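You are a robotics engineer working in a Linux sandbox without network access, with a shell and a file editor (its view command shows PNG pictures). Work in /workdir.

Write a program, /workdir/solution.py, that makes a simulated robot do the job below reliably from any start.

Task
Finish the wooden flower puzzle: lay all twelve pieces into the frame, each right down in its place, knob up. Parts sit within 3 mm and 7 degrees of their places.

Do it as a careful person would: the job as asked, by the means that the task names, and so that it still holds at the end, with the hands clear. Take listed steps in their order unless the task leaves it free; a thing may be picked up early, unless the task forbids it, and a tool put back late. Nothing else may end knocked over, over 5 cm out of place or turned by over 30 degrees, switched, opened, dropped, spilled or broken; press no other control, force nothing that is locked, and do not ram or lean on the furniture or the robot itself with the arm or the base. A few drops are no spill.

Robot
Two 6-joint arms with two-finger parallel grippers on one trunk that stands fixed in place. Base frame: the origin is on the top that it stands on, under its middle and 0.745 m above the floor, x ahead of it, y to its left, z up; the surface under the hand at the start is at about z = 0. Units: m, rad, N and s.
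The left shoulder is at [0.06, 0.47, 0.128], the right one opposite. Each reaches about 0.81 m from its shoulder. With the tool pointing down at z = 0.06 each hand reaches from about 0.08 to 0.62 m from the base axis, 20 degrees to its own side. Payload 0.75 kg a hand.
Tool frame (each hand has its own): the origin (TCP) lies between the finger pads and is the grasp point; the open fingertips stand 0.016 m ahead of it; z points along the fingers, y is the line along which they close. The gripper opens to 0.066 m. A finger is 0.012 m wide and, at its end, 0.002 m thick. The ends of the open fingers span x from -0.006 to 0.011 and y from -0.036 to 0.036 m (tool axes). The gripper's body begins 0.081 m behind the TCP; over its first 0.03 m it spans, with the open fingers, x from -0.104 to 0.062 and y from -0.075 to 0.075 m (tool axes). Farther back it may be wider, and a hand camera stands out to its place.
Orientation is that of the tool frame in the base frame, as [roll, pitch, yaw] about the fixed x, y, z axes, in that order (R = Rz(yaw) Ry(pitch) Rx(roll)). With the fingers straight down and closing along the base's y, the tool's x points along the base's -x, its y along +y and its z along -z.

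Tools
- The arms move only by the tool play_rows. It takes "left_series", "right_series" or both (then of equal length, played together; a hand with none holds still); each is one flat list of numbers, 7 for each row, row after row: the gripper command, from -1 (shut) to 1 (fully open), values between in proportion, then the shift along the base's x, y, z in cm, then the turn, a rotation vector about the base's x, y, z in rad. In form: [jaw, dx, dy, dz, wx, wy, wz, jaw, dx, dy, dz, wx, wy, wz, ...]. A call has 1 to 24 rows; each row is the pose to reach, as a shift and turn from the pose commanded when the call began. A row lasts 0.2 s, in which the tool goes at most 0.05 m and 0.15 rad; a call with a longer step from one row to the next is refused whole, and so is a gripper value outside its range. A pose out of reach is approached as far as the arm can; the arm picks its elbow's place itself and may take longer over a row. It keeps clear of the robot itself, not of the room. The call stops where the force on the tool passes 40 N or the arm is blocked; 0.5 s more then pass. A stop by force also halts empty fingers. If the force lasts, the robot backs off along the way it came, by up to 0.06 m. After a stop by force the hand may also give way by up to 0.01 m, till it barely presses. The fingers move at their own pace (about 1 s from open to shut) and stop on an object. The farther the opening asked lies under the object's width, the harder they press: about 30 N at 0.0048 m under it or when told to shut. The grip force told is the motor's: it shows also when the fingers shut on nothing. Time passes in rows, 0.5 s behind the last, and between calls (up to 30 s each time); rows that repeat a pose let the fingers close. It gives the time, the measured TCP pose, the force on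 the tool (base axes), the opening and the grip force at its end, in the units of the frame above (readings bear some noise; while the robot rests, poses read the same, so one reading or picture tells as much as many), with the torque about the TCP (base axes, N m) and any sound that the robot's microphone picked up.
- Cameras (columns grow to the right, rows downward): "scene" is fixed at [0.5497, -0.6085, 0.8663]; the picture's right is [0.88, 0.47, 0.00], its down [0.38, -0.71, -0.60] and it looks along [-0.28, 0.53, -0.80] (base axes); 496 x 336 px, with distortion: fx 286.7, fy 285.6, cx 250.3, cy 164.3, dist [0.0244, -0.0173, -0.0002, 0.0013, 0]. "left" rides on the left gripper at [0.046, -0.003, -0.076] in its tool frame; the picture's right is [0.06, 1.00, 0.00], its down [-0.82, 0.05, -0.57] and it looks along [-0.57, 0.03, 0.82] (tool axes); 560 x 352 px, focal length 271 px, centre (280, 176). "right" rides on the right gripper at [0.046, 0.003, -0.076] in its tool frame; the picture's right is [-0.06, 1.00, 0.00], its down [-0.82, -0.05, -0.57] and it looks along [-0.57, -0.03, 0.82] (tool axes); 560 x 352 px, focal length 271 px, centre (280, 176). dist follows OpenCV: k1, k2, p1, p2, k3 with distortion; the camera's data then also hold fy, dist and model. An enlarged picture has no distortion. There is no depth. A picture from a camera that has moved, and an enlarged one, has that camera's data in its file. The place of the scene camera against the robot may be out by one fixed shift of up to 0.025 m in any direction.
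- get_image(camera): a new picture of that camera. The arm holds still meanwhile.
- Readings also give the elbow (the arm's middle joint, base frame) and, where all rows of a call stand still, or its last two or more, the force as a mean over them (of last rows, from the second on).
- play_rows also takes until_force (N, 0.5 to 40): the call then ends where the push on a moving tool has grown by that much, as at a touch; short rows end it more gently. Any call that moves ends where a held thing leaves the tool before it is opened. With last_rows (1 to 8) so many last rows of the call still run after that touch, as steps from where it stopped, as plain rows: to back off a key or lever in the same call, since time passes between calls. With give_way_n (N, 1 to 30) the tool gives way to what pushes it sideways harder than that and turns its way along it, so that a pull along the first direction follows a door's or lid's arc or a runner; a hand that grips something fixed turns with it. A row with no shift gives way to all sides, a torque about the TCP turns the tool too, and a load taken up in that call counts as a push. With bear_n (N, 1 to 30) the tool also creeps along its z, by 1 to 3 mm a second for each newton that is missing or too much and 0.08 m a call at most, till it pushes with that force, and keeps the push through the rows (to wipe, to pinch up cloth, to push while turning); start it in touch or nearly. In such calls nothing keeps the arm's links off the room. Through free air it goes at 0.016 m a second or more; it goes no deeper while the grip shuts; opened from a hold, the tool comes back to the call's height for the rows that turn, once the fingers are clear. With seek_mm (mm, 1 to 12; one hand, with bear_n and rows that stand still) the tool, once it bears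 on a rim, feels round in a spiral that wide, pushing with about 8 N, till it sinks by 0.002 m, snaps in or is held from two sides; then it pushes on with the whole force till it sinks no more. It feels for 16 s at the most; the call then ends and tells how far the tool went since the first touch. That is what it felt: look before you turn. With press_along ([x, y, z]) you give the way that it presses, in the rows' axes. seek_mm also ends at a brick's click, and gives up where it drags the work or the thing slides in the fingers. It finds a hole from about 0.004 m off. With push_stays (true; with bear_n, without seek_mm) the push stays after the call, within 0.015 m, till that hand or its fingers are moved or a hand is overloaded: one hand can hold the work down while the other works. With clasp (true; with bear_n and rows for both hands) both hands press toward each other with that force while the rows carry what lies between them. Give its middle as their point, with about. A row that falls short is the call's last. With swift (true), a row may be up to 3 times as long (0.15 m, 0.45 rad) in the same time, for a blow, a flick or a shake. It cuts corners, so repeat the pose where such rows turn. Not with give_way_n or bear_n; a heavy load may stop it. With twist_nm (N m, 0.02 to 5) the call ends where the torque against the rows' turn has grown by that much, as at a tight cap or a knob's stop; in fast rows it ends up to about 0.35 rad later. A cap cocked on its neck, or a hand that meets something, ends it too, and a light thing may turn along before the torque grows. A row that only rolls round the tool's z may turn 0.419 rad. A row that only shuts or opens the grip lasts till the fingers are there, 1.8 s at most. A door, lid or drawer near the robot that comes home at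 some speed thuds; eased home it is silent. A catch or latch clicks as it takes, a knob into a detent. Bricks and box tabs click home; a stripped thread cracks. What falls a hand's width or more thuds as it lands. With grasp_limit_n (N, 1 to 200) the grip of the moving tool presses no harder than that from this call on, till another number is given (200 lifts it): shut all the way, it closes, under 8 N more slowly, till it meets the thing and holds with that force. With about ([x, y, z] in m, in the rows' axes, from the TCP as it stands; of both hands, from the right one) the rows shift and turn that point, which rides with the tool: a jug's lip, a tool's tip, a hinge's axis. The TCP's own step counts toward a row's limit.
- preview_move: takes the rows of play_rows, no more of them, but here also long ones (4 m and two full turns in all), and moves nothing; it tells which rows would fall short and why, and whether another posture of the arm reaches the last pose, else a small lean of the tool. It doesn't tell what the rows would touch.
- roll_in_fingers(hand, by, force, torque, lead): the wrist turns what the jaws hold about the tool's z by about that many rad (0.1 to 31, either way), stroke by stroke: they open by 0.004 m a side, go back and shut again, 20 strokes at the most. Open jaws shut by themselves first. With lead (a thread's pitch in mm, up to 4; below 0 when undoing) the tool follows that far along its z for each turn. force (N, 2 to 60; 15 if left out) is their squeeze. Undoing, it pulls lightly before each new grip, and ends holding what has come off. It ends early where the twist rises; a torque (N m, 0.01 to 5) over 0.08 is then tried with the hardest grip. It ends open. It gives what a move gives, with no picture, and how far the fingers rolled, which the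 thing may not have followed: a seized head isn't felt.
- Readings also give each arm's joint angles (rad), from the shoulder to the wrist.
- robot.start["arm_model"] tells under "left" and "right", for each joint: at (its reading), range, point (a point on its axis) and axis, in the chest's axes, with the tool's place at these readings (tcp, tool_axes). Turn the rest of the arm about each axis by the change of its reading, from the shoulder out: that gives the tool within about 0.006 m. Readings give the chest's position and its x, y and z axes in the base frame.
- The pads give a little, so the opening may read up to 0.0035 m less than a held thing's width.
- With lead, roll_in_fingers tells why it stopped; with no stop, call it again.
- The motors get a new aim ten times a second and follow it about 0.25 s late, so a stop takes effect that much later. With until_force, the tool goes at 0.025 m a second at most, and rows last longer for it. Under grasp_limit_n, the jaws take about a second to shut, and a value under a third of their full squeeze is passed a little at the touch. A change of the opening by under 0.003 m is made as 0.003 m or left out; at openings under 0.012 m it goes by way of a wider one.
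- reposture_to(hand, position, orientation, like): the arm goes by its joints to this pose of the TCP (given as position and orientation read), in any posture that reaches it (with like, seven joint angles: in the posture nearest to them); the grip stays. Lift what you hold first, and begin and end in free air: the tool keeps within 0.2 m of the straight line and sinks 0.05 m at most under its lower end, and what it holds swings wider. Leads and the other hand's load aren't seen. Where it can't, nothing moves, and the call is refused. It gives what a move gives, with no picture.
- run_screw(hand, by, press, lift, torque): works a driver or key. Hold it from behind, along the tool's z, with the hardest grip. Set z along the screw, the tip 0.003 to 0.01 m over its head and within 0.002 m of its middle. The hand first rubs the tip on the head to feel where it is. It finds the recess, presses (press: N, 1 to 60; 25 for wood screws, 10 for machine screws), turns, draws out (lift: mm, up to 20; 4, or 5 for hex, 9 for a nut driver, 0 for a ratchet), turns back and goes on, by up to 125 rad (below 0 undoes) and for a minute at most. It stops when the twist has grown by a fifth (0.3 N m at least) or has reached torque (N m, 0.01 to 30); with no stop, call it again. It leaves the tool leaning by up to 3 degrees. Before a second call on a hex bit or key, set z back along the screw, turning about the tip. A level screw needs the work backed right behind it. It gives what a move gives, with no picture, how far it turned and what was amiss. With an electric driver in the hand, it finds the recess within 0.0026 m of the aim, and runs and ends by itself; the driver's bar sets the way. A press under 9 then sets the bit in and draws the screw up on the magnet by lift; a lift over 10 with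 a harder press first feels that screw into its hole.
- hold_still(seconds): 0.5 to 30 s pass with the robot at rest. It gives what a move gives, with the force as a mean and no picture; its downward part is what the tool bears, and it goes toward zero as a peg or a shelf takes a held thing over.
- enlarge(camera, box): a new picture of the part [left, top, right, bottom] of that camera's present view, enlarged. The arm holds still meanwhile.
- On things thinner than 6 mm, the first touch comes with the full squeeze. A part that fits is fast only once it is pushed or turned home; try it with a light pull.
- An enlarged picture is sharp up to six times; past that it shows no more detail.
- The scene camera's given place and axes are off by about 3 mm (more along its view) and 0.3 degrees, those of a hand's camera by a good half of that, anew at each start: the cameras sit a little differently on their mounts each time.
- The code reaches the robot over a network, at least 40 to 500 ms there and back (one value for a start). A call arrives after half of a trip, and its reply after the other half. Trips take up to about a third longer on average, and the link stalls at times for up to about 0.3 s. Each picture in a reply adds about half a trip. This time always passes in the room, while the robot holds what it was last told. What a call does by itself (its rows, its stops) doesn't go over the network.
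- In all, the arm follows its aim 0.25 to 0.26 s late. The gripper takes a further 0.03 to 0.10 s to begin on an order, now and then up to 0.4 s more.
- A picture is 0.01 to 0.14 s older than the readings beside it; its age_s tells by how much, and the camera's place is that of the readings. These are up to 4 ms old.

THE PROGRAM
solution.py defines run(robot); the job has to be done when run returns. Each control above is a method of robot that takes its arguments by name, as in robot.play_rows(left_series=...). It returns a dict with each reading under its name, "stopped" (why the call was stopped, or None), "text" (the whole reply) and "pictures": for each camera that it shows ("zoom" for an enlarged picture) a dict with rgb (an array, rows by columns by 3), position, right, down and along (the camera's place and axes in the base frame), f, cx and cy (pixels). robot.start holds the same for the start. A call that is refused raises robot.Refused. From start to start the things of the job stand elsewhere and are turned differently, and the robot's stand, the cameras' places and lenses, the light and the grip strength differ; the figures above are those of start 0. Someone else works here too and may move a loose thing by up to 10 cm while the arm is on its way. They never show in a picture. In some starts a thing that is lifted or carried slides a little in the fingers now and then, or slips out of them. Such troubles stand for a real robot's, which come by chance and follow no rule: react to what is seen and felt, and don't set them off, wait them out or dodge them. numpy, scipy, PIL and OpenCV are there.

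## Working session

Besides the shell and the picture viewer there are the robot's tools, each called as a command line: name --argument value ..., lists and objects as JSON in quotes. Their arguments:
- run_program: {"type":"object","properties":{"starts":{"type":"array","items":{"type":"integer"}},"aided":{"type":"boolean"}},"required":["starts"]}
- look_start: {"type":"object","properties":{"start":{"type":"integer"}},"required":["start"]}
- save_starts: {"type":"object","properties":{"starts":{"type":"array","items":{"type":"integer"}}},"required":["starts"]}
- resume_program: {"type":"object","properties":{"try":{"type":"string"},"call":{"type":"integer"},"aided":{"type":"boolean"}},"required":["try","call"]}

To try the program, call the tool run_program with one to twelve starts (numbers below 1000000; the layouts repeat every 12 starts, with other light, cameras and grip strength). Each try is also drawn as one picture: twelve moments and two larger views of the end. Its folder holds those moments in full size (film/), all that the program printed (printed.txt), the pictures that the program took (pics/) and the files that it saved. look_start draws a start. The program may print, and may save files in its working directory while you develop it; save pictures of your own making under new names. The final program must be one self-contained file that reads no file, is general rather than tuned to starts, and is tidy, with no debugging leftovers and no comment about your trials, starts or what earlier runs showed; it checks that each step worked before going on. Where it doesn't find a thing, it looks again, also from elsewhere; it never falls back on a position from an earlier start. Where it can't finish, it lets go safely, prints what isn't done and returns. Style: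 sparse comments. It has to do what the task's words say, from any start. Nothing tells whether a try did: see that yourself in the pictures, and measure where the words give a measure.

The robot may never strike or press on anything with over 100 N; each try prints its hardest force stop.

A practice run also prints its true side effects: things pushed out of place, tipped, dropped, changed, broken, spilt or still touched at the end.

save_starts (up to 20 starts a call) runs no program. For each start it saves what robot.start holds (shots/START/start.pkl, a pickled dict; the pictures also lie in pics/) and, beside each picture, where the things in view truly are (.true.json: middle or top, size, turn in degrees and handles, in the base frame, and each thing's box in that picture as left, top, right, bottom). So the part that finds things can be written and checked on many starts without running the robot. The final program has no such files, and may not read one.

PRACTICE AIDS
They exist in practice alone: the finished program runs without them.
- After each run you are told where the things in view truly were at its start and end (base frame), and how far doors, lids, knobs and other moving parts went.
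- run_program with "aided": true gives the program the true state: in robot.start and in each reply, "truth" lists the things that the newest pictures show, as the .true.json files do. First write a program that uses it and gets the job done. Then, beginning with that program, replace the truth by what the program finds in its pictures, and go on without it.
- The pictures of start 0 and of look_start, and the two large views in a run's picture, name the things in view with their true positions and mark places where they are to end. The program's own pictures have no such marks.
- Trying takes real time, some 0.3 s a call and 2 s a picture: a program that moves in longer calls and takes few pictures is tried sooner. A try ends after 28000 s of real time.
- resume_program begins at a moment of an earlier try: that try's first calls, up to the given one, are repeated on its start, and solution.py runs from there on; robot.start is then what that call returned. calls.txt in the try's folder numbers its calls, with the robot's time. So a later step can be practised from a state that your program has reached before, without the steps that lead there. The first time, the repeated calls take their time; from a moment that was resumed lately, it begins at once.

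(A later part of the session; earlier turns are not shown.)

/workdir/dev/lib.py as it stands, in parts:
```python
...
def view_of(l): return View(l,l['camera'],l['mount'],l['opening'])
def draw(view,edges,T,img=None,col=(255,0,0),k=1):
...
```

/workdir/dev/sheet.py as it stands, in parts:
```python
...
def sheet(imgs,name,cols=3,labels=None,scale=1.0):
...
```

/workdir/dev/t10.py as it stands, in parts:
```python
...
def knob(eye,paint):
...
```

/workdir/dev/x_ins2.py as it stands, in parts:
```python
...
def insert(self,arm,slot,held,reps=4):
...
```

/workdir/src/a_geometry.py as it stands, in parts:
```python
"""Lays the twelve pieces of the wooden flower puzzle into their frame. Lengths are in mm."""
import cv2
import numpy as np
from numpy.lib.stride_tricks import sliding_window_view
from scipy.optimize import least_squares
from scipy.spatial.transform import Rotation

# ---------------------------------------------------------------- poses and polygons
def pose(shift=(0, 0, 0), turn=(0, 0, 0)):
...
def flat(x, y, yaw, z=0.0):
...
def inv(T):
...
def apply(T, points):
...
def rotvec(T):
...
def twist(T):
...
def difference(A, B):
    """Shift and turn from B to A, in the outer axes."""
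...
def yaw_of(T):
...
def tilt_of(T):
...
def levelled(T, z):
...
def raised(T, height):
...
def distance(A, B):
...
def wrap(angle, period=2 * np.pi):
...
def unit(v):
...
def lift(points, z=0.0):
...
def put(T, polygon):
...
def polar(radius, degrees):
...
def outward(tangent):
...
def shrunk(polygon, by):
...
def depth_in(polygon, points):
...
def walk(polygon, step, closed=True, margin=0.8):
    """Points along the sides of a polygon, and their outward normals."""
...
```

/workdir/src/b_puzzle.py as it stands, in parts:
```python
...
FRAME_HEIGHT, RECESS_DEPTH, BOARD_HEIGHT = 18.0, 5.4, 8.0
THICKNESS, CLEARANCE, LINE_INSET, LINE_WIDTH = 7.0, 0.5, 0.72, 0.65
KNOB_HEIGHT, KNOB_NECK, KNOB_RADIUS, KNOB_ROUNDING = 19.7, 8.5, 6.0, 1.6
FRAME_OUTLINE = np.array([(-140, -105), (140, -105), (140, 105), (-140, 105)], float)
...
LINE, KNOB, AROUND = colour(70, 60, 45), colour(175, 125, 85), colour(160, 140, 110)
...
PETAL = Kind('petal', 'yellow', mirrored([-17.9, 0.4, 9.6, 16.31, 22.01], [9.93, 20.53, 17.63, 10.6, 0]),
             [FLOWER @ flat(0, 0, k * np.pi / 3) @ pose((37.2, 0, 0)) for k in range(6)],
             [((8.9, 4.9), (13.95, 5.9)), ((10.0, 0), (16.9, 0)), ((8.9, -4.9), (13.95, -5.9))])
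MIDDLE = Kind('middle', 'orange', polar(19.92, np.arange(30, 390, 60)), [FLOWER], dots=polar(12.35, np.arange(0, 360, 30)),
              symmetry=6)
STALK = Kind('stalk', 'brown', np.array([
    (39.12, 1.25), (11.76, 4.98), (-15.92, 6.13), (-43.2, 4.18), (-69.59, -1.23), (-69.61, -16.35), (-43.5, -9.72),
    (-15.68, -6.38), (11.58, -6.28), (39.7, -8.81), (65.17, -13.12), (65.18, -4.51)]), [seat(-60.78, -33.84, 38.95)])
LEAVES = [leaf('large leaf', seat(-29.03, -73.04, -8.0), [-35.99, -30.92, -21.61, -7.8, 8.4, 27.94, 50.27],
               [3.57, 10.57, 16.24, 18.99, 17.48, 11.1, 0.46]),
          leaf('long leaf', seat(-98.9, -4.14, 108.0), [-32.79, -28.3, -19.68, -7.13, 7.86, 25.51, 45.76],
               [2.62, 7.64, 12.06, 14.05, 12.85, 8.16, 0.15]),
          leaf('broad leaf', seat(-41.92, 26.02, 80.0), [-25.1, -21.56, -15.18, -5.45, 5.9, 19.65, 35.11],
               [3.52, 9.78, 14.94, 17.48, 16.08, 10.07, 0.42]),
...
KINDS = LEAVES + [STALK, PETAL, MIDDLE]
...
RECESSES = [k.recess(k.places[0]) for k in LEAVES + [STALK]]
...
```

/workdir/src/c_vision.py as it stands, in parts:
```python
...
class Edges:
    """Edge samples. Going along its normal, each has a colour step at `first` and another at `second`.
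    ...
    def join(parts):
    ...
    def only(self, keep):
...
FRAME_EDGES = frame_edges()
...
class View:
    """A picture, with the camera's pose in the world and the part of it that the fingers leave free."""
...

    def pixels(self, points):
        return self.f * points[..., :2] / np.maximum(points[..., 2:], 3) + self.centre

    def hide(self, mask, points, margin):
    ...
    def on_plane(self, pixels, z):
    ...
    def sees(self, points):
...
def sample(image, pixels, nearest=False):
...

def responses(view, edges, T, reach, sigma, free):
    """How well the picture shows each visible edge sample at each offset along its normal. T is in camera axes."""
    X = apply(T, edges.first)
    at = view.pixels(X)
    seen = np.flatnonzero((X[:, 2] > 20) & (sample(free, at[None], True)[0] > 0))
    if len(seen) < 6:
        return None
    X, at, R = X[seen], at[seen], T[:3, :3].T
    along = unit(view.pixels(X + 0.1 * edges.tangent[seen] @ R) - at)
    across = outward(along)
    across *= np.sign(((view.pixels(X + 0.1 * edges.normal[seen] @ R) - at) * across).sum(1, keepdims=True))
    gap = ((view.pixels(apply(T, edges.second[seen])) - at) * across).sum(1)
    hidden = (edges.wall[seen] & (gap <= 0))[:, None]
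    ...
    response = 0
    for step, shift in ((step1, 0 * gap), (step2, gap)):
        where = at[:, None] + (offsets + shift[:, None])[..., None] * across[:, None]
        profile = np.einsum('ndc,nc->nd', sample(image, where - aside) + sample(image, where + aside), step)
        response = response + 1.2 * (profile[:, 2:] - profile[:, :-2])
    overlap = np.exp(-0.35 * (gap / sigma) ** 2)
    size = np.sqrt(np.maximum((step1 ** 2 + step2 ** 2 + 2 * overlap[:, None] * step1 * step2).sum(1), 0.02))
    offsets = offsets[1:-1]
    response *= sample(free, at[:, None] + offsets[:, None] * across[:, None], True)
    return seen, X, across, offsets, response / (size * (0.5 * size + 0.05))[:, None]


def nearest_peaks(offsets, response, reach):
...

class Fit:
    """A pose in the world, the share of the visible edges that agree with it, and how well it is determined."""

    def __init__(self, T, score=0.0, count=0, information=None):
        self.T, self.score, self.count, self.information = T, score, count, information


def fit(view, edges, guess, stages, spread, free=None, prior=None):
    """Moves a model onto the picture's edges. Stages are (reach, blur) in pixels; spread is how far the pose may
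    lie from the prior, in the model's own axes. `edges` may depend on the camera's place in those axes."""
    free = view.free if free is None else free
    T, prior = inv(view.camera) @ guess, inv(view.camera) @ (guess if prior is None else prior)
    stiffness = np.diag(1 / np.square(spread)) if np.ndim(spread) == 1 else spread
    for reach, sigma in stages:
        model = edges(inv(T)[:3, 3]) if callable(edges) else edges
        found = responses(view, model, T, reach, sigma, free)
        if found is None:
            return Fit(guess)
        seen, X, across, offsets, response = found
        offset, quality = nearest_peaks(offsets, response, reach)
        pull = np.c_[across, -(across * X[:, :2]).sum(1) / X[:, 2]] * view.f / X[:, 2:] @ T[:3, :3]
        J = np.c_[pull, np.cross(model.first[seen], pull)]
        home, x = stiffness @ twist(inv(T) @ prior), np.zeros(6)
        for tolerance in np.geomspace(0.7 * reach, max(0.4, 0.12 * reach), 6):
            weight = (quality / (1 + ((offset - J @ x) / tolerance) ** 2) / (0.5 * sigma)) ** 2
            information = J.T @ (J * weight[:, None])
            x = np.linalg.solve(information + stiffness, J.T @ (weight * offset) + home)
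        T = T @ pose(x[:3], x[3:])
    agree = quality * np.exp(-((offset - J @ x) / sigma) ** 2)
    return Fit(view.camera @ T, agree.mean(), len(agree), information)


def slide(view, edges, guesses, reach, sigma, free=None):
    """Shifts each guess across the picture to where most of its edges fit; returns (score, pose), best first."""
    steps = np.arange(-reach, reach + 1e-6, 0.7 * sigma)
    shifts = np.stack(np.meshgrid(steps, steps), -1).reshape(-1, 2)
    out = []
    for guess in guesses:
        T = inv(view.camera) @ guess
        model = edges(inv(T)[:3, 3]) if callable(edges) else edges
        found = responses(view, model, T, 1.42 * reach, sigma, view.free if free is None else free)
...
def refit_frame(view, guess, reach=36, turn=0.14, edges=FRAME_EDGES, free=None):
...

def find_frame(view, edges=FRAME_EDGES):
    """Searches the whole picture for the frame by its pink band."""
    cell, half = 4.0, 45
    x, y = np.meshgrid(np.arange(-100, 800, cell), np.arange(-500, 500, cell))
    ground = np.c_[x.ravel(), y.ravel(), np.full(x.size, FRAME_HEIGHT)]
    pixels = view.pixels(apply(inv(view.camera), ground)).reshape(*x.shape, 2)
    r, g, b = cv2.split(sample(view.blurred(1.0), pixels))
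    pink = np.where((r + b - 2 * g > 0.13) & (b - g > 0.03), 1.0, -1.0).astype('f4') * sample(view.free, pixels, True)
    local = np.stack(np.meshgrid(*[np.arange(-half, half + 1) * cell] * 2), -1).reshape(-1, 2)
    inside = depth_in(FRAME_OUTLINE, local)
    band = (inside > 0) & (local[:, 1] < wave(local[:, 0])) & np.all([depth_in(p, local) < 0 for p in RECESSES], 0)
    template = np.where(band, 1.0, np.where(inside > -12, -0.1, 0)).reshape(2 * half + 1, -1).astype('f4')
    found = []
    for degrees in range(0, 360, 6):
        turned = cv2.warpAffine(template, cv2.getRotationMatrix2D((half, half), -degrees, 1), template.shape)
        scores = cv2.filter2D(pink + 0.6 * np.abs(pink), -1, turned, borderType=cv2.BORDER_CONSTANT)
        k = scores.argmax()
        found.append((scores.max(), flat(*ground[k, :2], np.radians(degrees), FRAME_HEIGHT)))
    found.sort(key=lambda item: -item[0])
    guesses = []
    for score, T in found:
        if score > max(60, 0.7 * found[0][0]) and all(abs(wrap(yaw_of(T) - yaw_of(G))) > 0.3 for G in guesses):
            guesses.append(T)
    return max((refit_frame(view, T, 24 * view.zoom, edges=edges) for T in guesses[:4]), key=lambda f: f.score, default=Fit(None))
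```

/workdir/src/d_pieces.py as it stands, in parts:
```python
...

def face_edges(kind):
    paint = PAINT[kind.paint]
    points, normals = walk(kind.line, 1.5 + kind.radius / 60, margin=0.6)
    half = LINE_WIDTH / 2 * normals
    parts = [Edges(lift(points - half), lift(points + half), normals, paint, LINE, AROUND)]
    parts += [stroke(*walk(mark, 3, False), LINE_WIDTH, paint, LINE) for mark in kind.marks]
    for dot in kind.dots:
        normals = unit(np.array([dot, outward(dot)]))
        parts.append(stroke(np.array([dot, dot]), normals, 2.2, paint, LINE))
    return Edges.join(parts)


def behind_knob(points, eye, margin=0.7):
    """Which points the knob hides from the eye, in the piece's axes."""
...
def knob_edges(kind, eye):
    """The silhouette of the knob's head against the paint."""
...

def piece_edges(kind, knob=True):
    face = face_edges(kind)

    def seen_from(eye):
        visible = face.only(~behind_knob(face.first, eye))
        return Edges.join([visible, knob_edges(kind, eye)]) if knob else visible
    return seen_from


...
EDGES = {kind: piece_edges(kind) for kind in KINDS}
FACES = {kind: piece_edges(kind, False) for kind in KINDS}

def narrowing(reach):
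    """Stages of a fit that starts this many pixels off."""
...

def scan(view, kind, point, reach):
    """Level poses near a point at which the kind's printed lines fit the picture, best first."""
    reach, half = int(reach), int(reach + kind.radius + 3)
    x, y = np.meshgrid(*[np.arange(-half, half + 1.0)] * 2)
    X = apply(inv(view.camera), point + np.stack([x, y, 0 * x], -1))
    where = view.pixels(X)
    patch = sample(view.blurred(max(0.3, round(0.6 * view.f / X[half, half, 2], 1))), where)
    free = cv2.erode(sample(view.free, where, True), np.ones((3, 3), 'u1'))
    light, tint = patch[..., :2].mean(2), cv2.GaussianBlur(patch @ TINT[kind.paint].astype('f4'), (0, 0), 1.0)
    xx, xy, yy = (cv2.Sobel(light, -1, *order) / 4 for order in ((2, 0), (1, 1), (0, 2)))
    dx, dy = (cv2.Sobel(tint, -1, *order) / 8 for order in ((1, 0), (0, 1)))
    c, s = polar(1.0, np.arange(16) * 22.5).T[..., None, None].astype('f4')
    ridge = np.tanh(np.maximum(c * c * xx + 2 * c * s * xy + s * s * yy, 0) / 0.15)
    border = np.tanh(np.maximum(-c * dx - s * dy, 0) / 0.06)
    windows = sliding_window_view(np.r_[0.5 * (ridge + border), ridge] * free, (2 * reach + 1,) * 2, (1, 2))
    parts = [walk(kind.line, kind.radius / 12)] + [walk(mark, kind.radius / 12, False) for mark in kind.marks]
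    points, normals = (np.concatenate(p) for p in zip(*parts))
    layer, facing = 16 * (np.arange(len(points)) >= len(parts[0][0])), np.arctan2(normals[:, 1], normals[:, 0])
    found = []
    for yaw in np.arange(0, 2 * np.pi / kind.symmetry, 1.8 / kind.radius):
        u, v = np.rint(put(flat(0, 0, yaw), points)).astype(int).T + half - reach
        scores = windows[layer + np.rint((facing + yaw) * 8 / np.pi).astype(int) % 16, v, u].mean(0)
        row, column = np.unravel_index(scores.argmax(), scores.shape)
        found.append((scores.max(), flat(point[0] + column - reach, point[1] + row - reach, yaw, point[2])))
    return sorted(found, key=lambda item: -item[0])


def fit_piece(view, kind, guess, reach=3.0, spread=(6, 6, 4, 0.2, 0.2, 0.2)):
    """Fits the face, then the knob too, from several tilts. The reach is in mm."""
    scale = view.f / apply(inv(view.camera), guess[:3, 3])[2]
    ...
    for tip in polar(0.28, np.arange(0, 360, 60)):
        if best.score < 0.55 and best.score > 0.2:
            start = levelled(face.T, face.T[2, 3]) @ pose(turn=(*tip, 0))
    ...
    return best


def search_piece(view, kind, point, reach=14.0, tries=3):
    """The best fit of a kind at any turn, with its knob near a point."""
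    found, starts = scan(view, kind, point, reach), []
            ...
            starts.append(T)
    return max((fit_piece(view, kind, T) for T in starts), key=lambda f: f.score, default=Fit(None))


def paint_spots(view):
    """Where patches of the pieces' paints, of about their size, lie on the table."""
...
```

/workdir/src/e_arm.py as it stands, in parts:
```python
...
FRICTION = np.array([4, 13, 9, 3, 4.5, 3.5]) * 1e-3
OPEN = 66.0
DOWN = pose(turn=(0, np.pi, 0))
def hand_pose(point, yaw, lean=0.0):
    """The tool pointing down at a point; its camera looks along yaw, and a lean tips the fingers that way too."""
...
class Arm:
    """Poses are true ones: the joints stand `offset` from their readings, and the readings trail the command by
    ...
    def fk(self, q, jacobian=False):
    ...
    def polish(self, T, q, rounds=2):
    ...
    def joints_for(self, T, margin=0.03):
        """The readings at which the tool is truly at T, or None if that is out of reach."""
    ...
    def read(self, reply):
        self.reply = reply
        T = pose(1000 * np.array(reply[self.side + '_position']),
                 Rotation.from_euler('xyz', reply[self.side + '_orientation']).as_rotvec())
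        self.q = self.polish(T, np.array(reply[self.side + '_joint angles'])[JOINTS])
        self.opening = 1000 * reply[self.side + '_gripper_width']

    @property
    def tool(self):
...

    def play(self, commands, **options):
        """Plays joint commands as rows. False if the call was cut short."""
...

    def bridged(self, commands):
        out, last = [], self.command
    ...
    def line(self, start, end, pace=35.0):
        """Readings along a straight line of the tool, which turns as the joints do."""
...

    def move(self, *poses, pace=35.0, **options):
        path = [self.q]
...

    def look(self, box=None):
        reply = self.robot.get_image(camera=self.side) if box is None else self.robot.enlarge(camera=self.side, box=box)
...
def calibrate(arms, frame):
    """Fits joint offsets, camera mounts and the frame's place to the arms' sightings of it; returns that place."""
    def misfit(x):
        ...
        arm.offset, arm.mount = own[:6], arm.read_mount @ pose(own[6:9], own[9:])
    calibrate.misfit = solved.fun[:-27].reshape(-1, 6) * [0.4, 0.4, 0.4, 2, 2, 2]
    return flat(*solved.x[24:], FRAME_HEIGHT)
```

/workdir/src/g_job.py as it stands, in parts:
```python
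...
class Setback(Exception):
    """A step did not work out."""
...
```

View /workdir/pics/sheet.png

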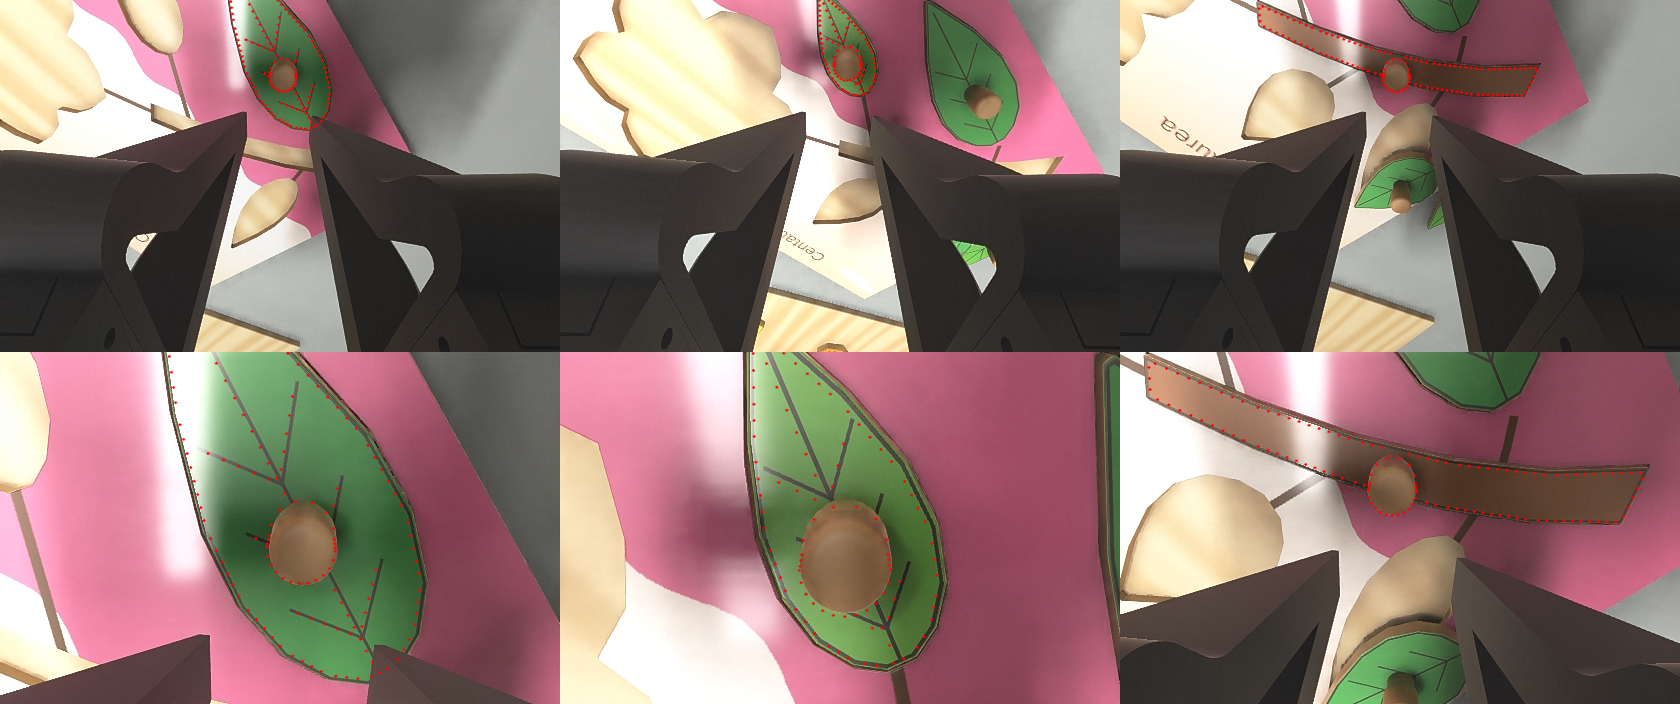

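```bash
cd /workdir; cat > dev/t22.py <<'EOF'
import sys;sys.path.insert(0,'dev')
from lib import *
K=np.array([1,1,1,1e3,1e3,1e3])
ims=[]
for run,idx in (('016',(45,102,109,121)),('012',(35,36))):
  _,frame,LOG=pickle.load(open(f'runs/{run}_start0/log.pkl','rb'))
  for i in idx:
    kind=LEAVES[0]
    v=view_of(LOG[i]);f=refit_frame(view_of(LOG[i if v.zoom<1.1 else i-1]),frame)
    T=f.T@kind.places[0]
    p=fit_piece(v,kind,T);print(run,i,round(f.score,2),difference(f.T,frame)*K,'piece',round(p.score,2),p.count,twist(inv(T)@p.T)*K,v.camera[:3,3],v.f)
    if v.zoom>1.1 or i==102:
        ims.append(draw(v,EDGES[kind],T))
  print(LOG[idx[0]]['mount'])
cv2.imwrite('pics/sheet.png',np.hstack(ims)[...,::-1])
EOF
python dev/t22.py; grep -E "held|frame" runs/016_start0/notes.txt | head -8 | cut -c1-400
```

```text
016 45 0.76 [-0.26  0.19  0.04  2.55 -1.53  3.11] piece 0.67 111 [  1.06  -0.71   4.17   6.27 -23.28  -3.43] [304.89  90.17 161.8 ] 271.0
016 102 0.6 [-0.45  0.27 -0.18 -0.51  0.06  4.65] piece 0.53 122 [  3.35   1.01   5.73   2.75 -11.53   0.69] [241.39  76.75 160.46] 271.0
016 109 0.51 [-0.64  0.57 -0.57 -1.8  -0.    2.95] piece 0.65 38 [  0.47   0.33   6.67  49.24 -62.45  22.25] [321.79  59.12 158.98] 271.0
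016 121 0.56 [-1.18  0.78 -0.5  -0.09  1.02  2.55] piece 0.61 20 [  0.69   1.91   2.12 -53.6  140.19  53.46] [322.44  45.78 160.7 ] 271.0
[[  0.06  -0.82  -0.58  47.51]
 [  1.     0.05   0.03  -2.03]
 [ -0.    -0.58   0.82 -76.05]
 [  0.     0.     0.     1.  ]]
012 35 0.68 [-0.63  1.4   0.24  1.58 -0.6   5.43] piece 0.62 111 [  1.06  -0.4    4.35 -13.07 -23.85  -5.3 ] [336.73  63.59 166.66] 271.0
012 36 0.68 [-0.63  1.4   0.24  1.58 -0.6   5.43] piece 0.6 113 [-0.22  0.28  0.9   2.13 -2.31 10.67] [336.73  63.59 166.66] 706.0
[[  0.06  -0.82  -0.58  47.01]
 [  1.     0.05   0.03  -1.73]
 [ -0.    -0.58   0.82 -76.81]
 [  0.     0.     0.     1.  ]]
[33] held 0.69 67 change [19.5 -1.4  6.2] knob [2.3 0.5 7.6] axis [-3.4 17.4]
[34] reach 484.0 [frame 0.68 127 [ 1.  -1.5 -0.3  0.1]]
[35] held 0.58 67 change [ 2.8 -2.2  2. ] knob [2.5 0.4 7.4] axis [-1.2 20.2]
[37] [frame 0.57 78 [ 0.2 -0.2 -0.3 -1.2]] (-1.1 -0.2 z6.0 y2 F0)
[38] held 0.59 67 change [  5.2 -19.4   0.4] knob [2.5 0.5 7.5] axis [18.2 25.4]
[40] [frame 0.65 79 [ 0.1  0.1 -0.1 -0.4]] (0.4 -0.5 z5.7 y1 F6)
[41] held 0.6 69 change [ 23.3 -97.6  -8.4] knob [3.1 0.5 7.4] axis [115.8  48. ]
[42] align 13 (0.0 0.1 z18.9 y3 F3) (-0.7 0.0 z15.9 y3 F2) (-0.2 0.2 z13.7 y3 F2) (-0.1 0.2 z12.9 y3 F3) (0.4 0.2 z10.8 y3 F3) [frame 0.66 92 [-0.3  0.6  0.3  2.5]] (0.9 0.3 z8.7 y3 F2) (0.2 0.2 z7.1 y3 F2) tilt [-2.8 -2.5]
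```

View /workdir/pics/sheet.png

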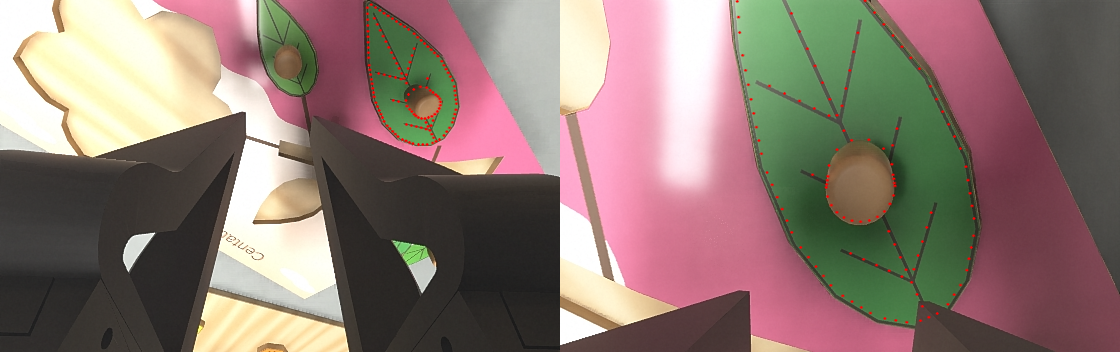

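```bash
cd /workdir; grep -E "RESULT" runs/012_start0/notes.txt | cut -c1-120; cat > dev/t23.py <<'EOF'
import sys;sys.path.insert(0,'dev')
from lib import *
K=np.array([1,1,1,1e3,1e3,1e3])
def model(kind,wide,weight,knob=True):
    face=face_edges(kind);n=len(walk(kind.line,1.5+kind.radius/60,margin=.6)[0])
    face.second=face.second.copy();face.second[:n]+=wide*face.normal[:n]
    face.weight=face.weight.copy();face.weight[:n]=weight
    def seen(eye):
        v=face.only(~behind_knob(face.first,eye));return Edges.join([v,knob_edges(kind,eye)]) if knob else v
    return seen
for run,items in (('016',((45,0),(102,3),(121,4))),('012',((35,0),(48,1),(74,3),(87,4)))):
  _,frame,LOG=pickle.load(open(f'runs/{run}_start0/log.pkl','rb'))
  for i,k in items:
    kind=KINDS[k]
    while LOG[i]['tag']!='insert' or LOG[i+1]['tag']!='close_up': i+=1
    v=view_of(LOG[i]);f=refit_frame(v,frame)
    T=f.T@kind.places[0];print(run,i,kind.name,round(f.score,2))
    for wide,weight in ((0,1),(0,0),(.9,1),(.9,.5),(.9,0)):
        s=''
        for vv in (v,view_of(LOG[i+1])):
            p=fit(vv,model(kind,wide,weight),T,narrowing(2*vv.f/150),(3,3,3,.1,.1,.1));s+=f' | {p.score:.2f} {np.round(twist(inv(T)@p.T)*K,1).tolist()}'
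        print('  ',wide,weight,s)
EOF
python dev/t23.py
```

```text
[37] RESULT large leaf 0.69 0.6 [-0.2  0.3  0.9  1.8 -2.1 10.8]
[50] RESULT long leaf 0.8 0.68 [ 0.7 -0.1  0.1 -4.6  0.6  3.7]
[63] RESULT broad leaf 0.75 0.49 [  -2.2    1.8    4.7  130.    93.9 -136.7]
[76] RESULT small leaf 0.57 0.38 [ 2.2 -0.8  6.7 -7.5  1.1 -3.6]
[89] RESULT stalk 0.7 0.44 [  2.9  -4.4   8.4 118.9 -51.5 -22.4]
[102] RESULT petal 0.53 0.59 [   1.5   -2.5    3.3 -118.1 -105.5  -14.8]
[115] RESULT petal 0.81 0.78 [   2.8   -5.1    3.6 -128.6 -118.4    7.9]
[128] RESULT petal 0.55 0.72 [ -0.1   0.2   0.3  -1.2   2.  -42.9]
[141] RESULT petal 0.68 0.7 [-5.3 -1.5  0.4  5.1 -1.5 22.6]
[154] RESULT petal 0.41 0.67 [-0.6  0.3 -0.6 -5.   7.7 53.3]
[167] RESULT petal 0.34 0.66 [ -5.1   8.    3.1 137.8 -77.3 -17.6]
[180] RESULT middle 0.33 0.5 [  -4.1   -5.1    4.8 -235.9   84.7   -9.8]
016 45 large leaf 0.76
   0 1  | 0.67 [1.1, -0.7, 4.2, 6.2, -23.6, -3.3] | 0.39 [1.1, -0.7, 4.5, 14.3, -26.5, -6.3]
   0 0  | 0.65 [0.1, -0.2, 1.2, 3.2, -12.3, 7.9] | 0.57 [-0.1, -0.2, 1.2, 8.8, -7.7, 9.2]
   0.9 1  | 0.68 [-0.1, -0.2, 0.5, -5.1, -12.1, 4.5] | 0.61 [-0.4, -0.2, 0.2, -1.2, -1.1, 2.3]
   0.9 0.5  | 0.71 [0.0, -0.2, 0.7, -2.7, -15.8, 5.2] | 0.66 [-0.4, -0.2, 0.2, -0.7, -0.5, 2.3]
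   0.9 0  | 0.65 [0.1, -0.2, 1.2, 3.2, -12.3, 7.9] | 0.57 [-0.1, -0.2, 1.2, 8.8, -7.7, 9.2]
016 102 small leaf 0.6
   0 1  | 0.56 [1.5, -0.4, 4.5, 23.7, 1.1, -4.7] | 0.37 [1.6, -0.4, 5.2, 27.0, 10.9, -4.1]
   0 0  | 0.58 [1.0, -0.3, 1.5, 22.3, -1.7, 4.3] | 0.53 [1.1, -0.5, 2.4, 5.4, -7.1, 7.0]
   0.9 1  | 0.61 [0.8, -0.3, 0.8, 20.8, -2.8, -2.5] | 0.51 [0.6, -0.4, 0.6, -0.9, -2.2, -4.5]
   0.9 0.5  | 0.65 [0.9, -0.3, 1.1, 21.6, -4.2, 0.1] | 0.57 [0.6, -0.4, 0.7, -0.8, -1.6, -4.2]
   0.9 0  | 0.58 [1.0, -0.3, 1.5, 22.3, -1.7, 4.3] | 0.53 [1.1, -0.5, 2.4, 5.4, -7.1, 7.0]
016 121 stalk 0.56
   0 1  | 0.48 [0.4, 0.0, 0.6, 57.8, 2.3, 2.0] | 0.46 [0.3, -0.1, 0.3, 23.8, -3.9, 3.9]
   0 0  | 0.50 [0.4, 0.0, -0.5, 20.9, -3.5, 0.4] | 0.55 [0.3, -0.1, 0.1, 19.9, -5.7, 1.5]
   0.9 1  | 0.64 [0.3, -0.1, -1.3, 16.2, -0.7, -0.5] | 0.50 [0.3, -0.0, -1.5, 26.5, -2.1, -1.9]
   0.9 0.5  | 0.68 [0.3, -0.0, -1.3, 16.3, -1.4, -0.8] | 0.57 [0.3, 0.0, -1.5, 31.7, -1.3, -2.5]
   0.9 0  | 0.50 [0.4, 0.0, -0.5, 20.9, -3.5, 0.4] | 0.55 [0.3, -0.1, 0.1, 19.9, -5.7, 1.5]
012 35 large leaf 0.68
   0 1  | 0.70 [-0.0, 0.2, 1.5, -0.5, -7.2, 10.4] | 0.60 [-0.2, 0.3, 0.9, 2.1, -2.4, 10.7]
   0 0  | 0.67 [-0.3, 0.3, 0.2, -5.4, -9.7, 10.4] | 0.64 [-0.3, 0.3, 0.6, 1.3, -1.2, 9.9]
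   0.9 1  | 0.64 [-0.2, 0.1, 0.2, -17.8, -16.8, 6.4] | 0.48 [-0.2, 0.3, 0.8, 0.7, -3.6, 8.8]
   0.9 0.5  | 0.69 [-0.2, 0.2, 0.1, -13.2, -15.8, 8.2] | 0.60 [-0.3, 0.3, 0.7, 0.4, -1.7, 9.2]
   0.9 0  | 0.67 [-0.3, 0.3, 0.2, -5.4, -9.7, 10.4] | 0.64 [-0.3, 0.3, 0.6, 1.3, -1.2, 9.9]
012 48 long leaf 0.67
   0 1  | 0.73 [0.8, -0.3, 1.3, 13.7, -4.7, 7.1] | 0.68 [0.6, -0.2, 0.4, 0.0, -7.5, 3.4]
   0 0  | 0.79 [0.5, -0.1, -0.3, 4.7, -3.5, 5.3] | 0.72 [0.7, -0.2, 0.7, 1.8, -6.1, 4.0]
   0.9 1  | 0.80 [0.4, -0.1, -0.6, 2.8, 0.9, 3.0] | 0.63 [0.4, -0.2, -0.2, -4.7, -3.5, 2.0]
   0.9 0.5  | 0.84 [0.4, -0.1, -0.5, 2.9, -0.6, 3.5] | 0.69 [0.5, -0.2, 0.1, -2.0, -4.2, 2.8]
   0.9 0  | 0.79 [0.5, -0.1, -0.3, 4.7, -3.5, 5.3] | 0.72 [0.7, -0.2, 0.7, 1.8, -6.1, 4.0]
012 74 small leaf 0.61
   0 1  | 0.55 [2.4, -0.8, 6.7, -8.9, -1.9, -8.4] | 0.62 [0.7, 0.3, 0.9, 0.0, -1.6, -12.5]
   0 0  | 0.69 [0.7, 0.3, 0.4, -9.3, 0.3, -8.6] | 0.67 [0.8, 0.3, 1.2, 1.1, -1.5, -11.1]
   0.9 1  | 0.66 [0.8, 0.0, 0.5, -24.6, -7.4, -0.1] | 0.50 [0.9, 0.2, 1.6, -2.5, 0.4, -11.4]
   0.9 0.5  | 0.72 [0.8, 0.1, 0.5, -18.4, -4.9, -3.5] | 0.62 [0.9, 0.2, 1.4, -0.4, -2.5, -13.5]
   0.9 0  | 0.69 [0.7, 0.3, 0.4, -9.3, 0.3, -8.6] | 0.67 [0.8, 0.3, 1.2, 1.1, -1.5, -11.1]
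012 87 stalk 0.53
   0 1  | 0.56 [3.0, -4.0, 7.2, 145.8, -37.1, -18.3] | 0.47 [0.4, -0.3, 0.3, 23.6, -5.3, 0.3]
   0 0  | 0.39 [0.7, 0.3, -1.4, -33.2, 4.6, 1.0] | 0.52 [0.4, -0.3, 0.1, 4.7, -9.8, -3.2]
   0.9 1  | 0.53 [0.7, -0.0, -1.6, 16.5, 13.9, 5.2] | 0.36 [0.3, 0.0, -1.7, 1.3, -1.1, -1.2]
   0.9 0.5  | 0.57 [0.7, -0.0, -1.5, 21.7, 13.9, 5.6] | 0.45 [0.1, 0.9, -3.3, 14.8, 21.2, 7.1]
   0.9 0  | 0.39 [0.7, 0.3, -1.4, -33.2, 4.6, 1.0] | 0.52 [0.4, -0.3, 0.1, 4.7, -9.8, -3.2]
```

```bash
cd /workdir; cat > dev/t24.py <<'EOF'
import sys;sys.path.insert(0,'dev')
from lib import *
import os,json
for run in ('010_start0','010_start1','010_start3','010_start4','011_start4','011_start7','012_start0'):
    f=f'runs/{run}/log.pkl'
    if not os.path.exists(f): continue
    d=pickle.load(open(f,'rb'));LOG=d[-1];n=run.split('start')[1]
    class R: start=pickle.load(open(f'shots/{n}/start.pkl','rb'))
    s=run
    for side in ('left','right'):
        a=Arm(R,side);l=[l for l in LOG if l['side']==side][-1]
        if 'tool' in l: s+=f" {side} {np.round((a.polish(l['tool'],l['q'],4)-l['q'])*1e3)}"
    print(s)
print(json.dumps(json.load(open(glob.glob('shots/0/pics/*scene.true.json')[0])))[:700])
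EOF
python dev/t24.py; ls shots shots/0 shots/0/pics
```

```text
010_start0 left [ -8.  -6.   4.  34. -13.   9.] right [-38.  -6.   4.  67.  29.   4.]
010_start1 left [ 23.   1.   0. -43. -19.  -1.] right [-14.   1.   1.  29.  11. -48.]
010_start3 left [ 19.  -3.  -1. -18. -27. -35.] right [ -5.  -0.  -2. -21.  34.  -8.]
010_start4 left [-19.  -8.   4.  39. -20. -29.] right [-28.  -4.   2.  71. -16.  19.]
011_start4 left [-19.  -7.   3.  39. -19. -31.] right [-28.  -4.   1.  70. -14.  19.]
011_start7 left [0. 0. 0. 0. 0. 0.] right [ -0.  -0.   6.   8.  -2. -15.]
012_start0 left [ -6.  -5.   4.  34. -13.   8.] right [-37.  -9.   8.  68.  29.   8.]
{"time_s": 0.0, "things": [{"name": "puzzle frame", "centre": [0.308, -0.021, 0.009], "size": [0.28, 0.21, 0.018], "yaw": 162.0, "tilt": 0, "foot_top_z": [0.0, 0.018], "box": [224, 136, 319, 208]}, {"name": "yellow petal piece", "centre": [0.463, 0.173, 0.022], "size": [0.041, 0.042, 0.027], "yaw": 125.0, "tilt": 0, "foot_top_z": [0.008, 0.035], "box": [323, 140, 335, 149]}, {"name": "yellow petal piece", "centre": [0.344, 0.272, 0.022], "size": [0.041, 0.042, 0.027], "yaw": 84.0, "tilt": 0, "foot_top_z": [0.008, 0.035], "box": [304, 114, 314, 123]}, {"name": "yellow petal piece", "centre": [0.192, 0.367, 0.019], "size": [0.041, 0.042, 0.027], "yaw": -60.0, "tilt": 21, "foot_top_z": [-0.003,
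shots:
0
1
10
11
2
3
4
5
6
7
8
9

shots/0:
pics
start.pkl

shots/0/pics:
000_left.json
000_left.png
000_left.true.json
000_right.json
000_right.png
000_right.true.json
000_scene.json
000_scene.png
000_scene.true.json
```

```bash
cd /workdir; mkdir -p old/src1; cp src/* old/src1/; python - <<'EOF'
import re
def sub(f,a,b,n=1):
    s=open(f).read(); assert a in s,(f,a); open(f,'w').write(s.replace(a,b) if n==0 else s.replace(a,b,n))
sub('src/a_geometry.py','import cv2\n','import copy\n\nimport cv2\n')
sub('src/a_geometry.py','from scipy.optimize import least_squares\nfrom scipy.spatial.transform import Rotation\n',
 'from scipy.optimize import least_squares, linear_sum_assignment, minimize\nfrom scipy.spatial.transform import Rotation\n\n\nclass Setback(Exception):\n    """A step did not work out."""\n\n')
c='src/c_vision.py'
sub(c,'''    def pixels(self, points):''','''    def but(self, **changes):
        other = copy.copy(self)
        vars(other).update(changes)
        return other

    def pixels(self, points):''')
s=open(c).read()
a=s.index('def responses(');b=s.index('    seen = np.flatnonzero')
s=s[:a]+'''def responses(view, edges, T, reach, sigma):
    """How well the picture shows each visible edge sample at each offset along its normal. T is in camera axes."""
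    X = apply(T, edges.first)
    at = view.pixels(X)
'''+s[b:]
s=s.replace("sample(free, at[None], True)","sample(view.free, at[None], True)").replace("sample(free, at[:, None]","sample(view.free, at[:, None]")
a=s.index('class Fit:');b=s.index('def find_frame')
s=s[:a]+'''class Fit:
    """A pose, the share of the visible edge samples that agree with it, and their number."""

    def __init__(self, T, score=0.0, count=0):
        self.T, self.score, self.count = T, score, count


def best_of(fits):
    return max(fits, key=lambda f: f.score, default=Fit(None))


def seen_from(edges, T):
    """A model may depend on where the camera is. T is its pose in camera axes."""
    return edges(inv(T)[:3, 3]) if callable(edges) else edges


def matches(view, edges, T, reach, sigma):
    """For each visible edge sample: how it moves with the pose, how far off its edge is, and how clear that is."""
    T = inv(view.camera) @ T
    model = seen_from(edges, T)
    found = responses(view, model, T, reach, sigma)
    if found is None:
        return np.zeros((0, 6)), [], []
    seen, X, across, offsets, response = found
    pull = np.c_[across, -(across * X[:, :2]).sum(1) / X[:, 2]] * view.f / X[:, 2:] @ T[:3, :3]
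    return (np.c_[pull, np.cross(model.first[seen], pull)], *nearest_peaks(offsets, response, reach))


def fit(views, edges, guess, stages, spread, prior=None):
    """Moves a model onto the edges in some pictures. Stages are (reach, blur) in pixels; spread is how far the pose
    may lie from the prior, in the model's own axes."""
    T, prior, stiffness = guess, guess if prior is None else prior, np.diag(1 / np.square(spread))
    for reach, sigma in stages:
        J, offset, quality = map(np.concatenate, zip(*(matches(view, edges, T, reach, sigma) for view in views)))
        if not len(J):
            return Fit(guess)
        home, x = stiffness @ twist(inv(T) @ prior), np.zeros(6)
        for tolerance in np.geomspace(0.7 * reach, max(0.4, 0.12 * reach), 6):
            weight = (quality / (1 + ((offset - J @ x) / tolerance) ** 2) / (0.5 * sigma)) ** 2
            x = np.linalg.solve(J.T @ (J * weight[:, None]) + stiffness, J.T @ (weight * offset) + home)
        T = T @ pose(x[:3], x[3:])
    agree = quality * np.exp(-((offset - J @ x) / sigma) ** 2)
    return Fit(T, agree.mean(), len(agree))


def narrowing(reach):
    """Stages of a fit that starts this many pixels off."""
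    return [(r, max(0.8, round(r / 5, 1))) for r in (reach, 0.7 * reach, 0.5 * reach, 0.35 * reach) if r > 3] + [(3, 0.8), (2, 0.8)]


def slide(view, edges, guesses, reach, sigma):
    """Shifts each guess across the picture to where most of its edges fit; returns these poses, best first."""
    steps = np.arange(-reach, reach + 1e-6, 0.7 * sigma)
    shifts = np.stack(np.meshgrid(steps, steps), -1).reshape(-1, 2)
    out = []
    for guess in guesses:
        T = inv(view.camera) @ guess
        found = responses(view, seen_from(edges, T), T, 1.42 * reach, sigma)
        if found is not None:
            seen, X, across, offsets, response = found
            index = np.rint((across @ shifts.T - offsets[0]) / (offsets[1] - offsets[0])).astype(int)
            scores = np.take_along_axis(np.clip(np.tanh(response), 0, 1), index, 1).sum(0) / (len(seen) + 10)
            middle = X.mean(0)
            target = middle + np.r_[shifts[scores.argmax()] * middle[2] / view.f, 0]
            out.append((scores.max(), view.camera @ pose(turn=np.cross(unit(middle), unit(target))) @ T))
    return [T for _, T in sorted(out, key=lambda item: -item[0])]


# ---------------------------------------------------------------- finding the frame


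def refit_frame(view, edges, guess, reach=36, turn=0.14):
    """Fits the frame with the camera's pose in doubt. The reach is in pixels."""
    about = [view.camera @ pose(turn=(0, 0, a)) @ inv(view.camera) @ guess for a in np.arange(-turn, turn + 1e-6, 0.035)]
    stages = [(16, 2.5), (12, 2.0), (8, 1.5), (5, 1.0), (3, 0.8), (2, 0.8)]
    return best_of(fit([view], edges, T, stages, (50, 50, 50, 0.3, 0.3, 0.3)) for T in slide(view, edges, about, reach, 2.5)[:3])


'''+s[b:]
s=s.replace("def find_frame(view, edges=FRAME_EDGES):","def find_frame(view, edges):")
s=s.replace("return max((refit_frame(view, T, 24 * view.zoom, edges=edges) for T in guesses[:4]), key=lambda f: f.score, default=Fit(None))","return best_of(refit_frame(view, edges, T, 24 * view.zoom) for T in guesses[:4])")
open(c,'w').write(s)

d='src/d_pieces.py'
sub(d,'''def face_edges(kind):
''','''def face_edges(kind, sunk=False):
    """The print on a piece. Round a sunk piece, the gap widens the dark line.""" 
'''.replace('""" \n','"""\n'))
sub(d,"parts = [Edges(lift(points - half), lift(points + half), normals, paint, LINE, AROUND)]",
      "parts = [Edges(lift(points - half), lift(points + half + 0.7 * sunk * normals), normals, paint, LINE, AROUND, weight=1 - sunk / 2)]")
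sub(d,'''def piece_edges(kind, knob=True):
    face = face_edges(kind)

    def seen_from(eye):
        visible = face.only(~behind_knob(face.first, eye))
        return Edges.join([visible, knob_edges(kind, eye)]) if knob else visible
    return seen_from
''','''def piece_edges(kind, knob=True, sunk=False):
    face = face_edges(kind, sunk)

    def model(eye):
        visible = face.only(~behind_knob(face.first, eye))
        return Edges.join([visible, knob_edges(kind, eye)]) if knob else visible
    return model
''')
s=open(d).read()
a=s.index('FACES = {');b=s.index('def scan(')
s=s[:a]+'''FACES = {kind: piece_edges(kind, knob=False) for kind in KINDS}
SUNK = {kind: piece_edges(kind, sunk=True) for kind in KINDS}
SUNK_FACES = {kind: face_edges(kind, sunk=True) for kind in KINDS}


'''+s[b:]
s=s.replace("fit(view, ","fit([view], ")
s=s.replace("best = max(best, fit([view], EDGES[kind], start, narrowing(reach * scale), spread), key=lambda f: f.score)","best = best_of([best, fit([view], EDGES[kind], start, narrowing(reach * scale), spread)])")
s=s.replace("if best.score < 0.55 and best.score > 0.2:","if 0.2 < best.score < 0.55:")
s=s.replace("return max((fit_piece(view, kind, T) for T in starts), key=lambda f: f.score, default=Fit(None))","return best_of(fit_piece(view, kind, T) for T in starts)")
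open(d,'w').write(s)

e='src/e_arm.py'
sub(e,'''        self.reply = reply
''','')
sub(e,'''        self.opening = 1000 * reply[self.side + '_gripper_width']
''','''        self.opening = 1000 * reply[self.side + '_gripper_width']
        self.upward_force = reply[self.side + '_wrist_force'][2]
''')
s=open(e).read()
a=s.index('    def play(');b=s.index('    def bridged(')
s=s[:a]+'''    def play(self, commands):
        """Plays joint commands as rows."""
        for first in range(0, len(commands), 20):
            rows, start = [], self.fk(self.command)
            for q in commands[first:first + 20]:
                step = difference(self.fk(q), start)
                rows += [2 * self.jaw / OPEN - 1, *(step[:3] / 10), *step[3:]]
            try:
                reply = self.robot.play_rows(**{self.side + '_series': [float(v) for v in rows]})
            except self.robot.Refused as refusal:
                raise Setback(f'a move was refused: {refusal}')
            self.read(reply)
            self.command = np.array(q)
            if reply['stopped'] or 'out of reach' in reply['text']:
                self.command = self.q + self.sag
                raise Setback(f'a move was cut short: {reply["stopped"] or "out of reach"}')

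    def drive(self, path):
        """Follows a path of readings, leading each moving joint by its friction."""
        before, commands = self.q, []
        for a, b in zip([before] + path, path):
            heading = np.sign(b - a) * (np.abs(b - a) > 1e-3)
            commands.append(b + self.sag + heading * FRICTION)
        self.play(self.bridged(commands))
        lag = self.command - self.q
        moved = (np.abs(self.q - before) > 0.004) & (heading != 0)
        self.sag = np.where(moved, 0.3 * self.sag + 0.7 * (lag - heading * FRICTION), self.sag)
        self.sag = np.clip(self.sag, lag - 1.3 * FRICTION, lag + 1.3 * FRICTION)

'''+s[b:]
a=s.index('    def move(');b=s.index('    def look(')
s=s[:a]+'''    def move(self, *poses, pace=35.0):
        path = [self.q]
        for T in poses:
            q = self.joints_for(T, 0.0)
            if q is None:
                raise Setback('a pose is out of reach')
            path += self.line(path[-1], q, pace)
        self.drive(path[1:] + path[-1:])

    def rise(self, height):
        for share in (1.0, 0.6, 0.3):
            if self.joints_for(raised(self.tool, share * height), 0.0) is not None:
                return self.move(raised(self.tool, share * height), pace=12)

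    def settle(self, T, within):
        """Corrects the pose by the readings."""
        for _ in range(4):
            error, q = difference(T, self.tool), self.joints_for(T, 0.0)
            if q is not None and (np.linalg.norm(error[:3]) > within or np.linalg.norm(error[3:]) > 0.015 * within):
                self.drive(self.line(self.q, q))

    def nudge(self, step, wrist=(0, 0, 0)):
        """Adds a small shift and turn to the command, and a shift in x, y and yaw that the wrist makes alone."""
        J = self.fk(self.command, True)[1]
        q = self.command + np.linalg.solve(J, step)
        q[3:] += np.linalg.solve(J[[0, 1, 5], 3:], wrist)
        self.play(self.bridged([q]))

    def grip(self, opening):
        self.jaw = opening
        self.play([self.command])

    @property
    def holds_knob(self):
        return self.jaw == 0 and 7 < self.opening < 15

'''+s[b:]
s=s.replace('''to the arms' sightings of it; returns that place."""''','''to the arms' sightings of it.
    Returns that place and the largest misfit."""''')
s=s.replace('''    calibrate.misfit = solved.fun[:-27].reshape(-1, 6) * [0.4, 0.4, 0.4, 2, 2, 2]
    return flat(*solved.x[24:], FRAME_HEIGHT)''','''    return flat(*solved.x[24:], FRAME_HEIGHT), 0.4 * np.abs(solved.fun[:-len(start)]).max()''')
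open(e,'w').write(s)
EOF
cat > src/f_scene.py <<'EOF'
# ---------------------------------------------------------------- what lies where


class Piece:
    """A loose piece; trust says how well it was seen."""

    def __init__(self, kind, T, trust):
        self.kind, self.T, self.trust = kind, T, trust


class Slot:
    """A place in the frame. `filled` is the pose, in frame axes, of the piece seated in it."""

    def __init__(self, kind, place):
        self.kind, self.place, self.filled, self.checked, self.tried = kind, place, None, False, []

    def seats(self, T):
        """Whether a piece at T, in frame axes, lies right down in this place."""
        off = inv(self.place) @ T
        turned = wrap(yaw_of(off), 2 * np.pi / self.kind.symmetry)
        return np.hypot(*off[:2, 3]) < 2.0 and abs(turned) < 0.085 and abs(off[2, 3]) < 1.6 and tilt_of(off) < 0.05


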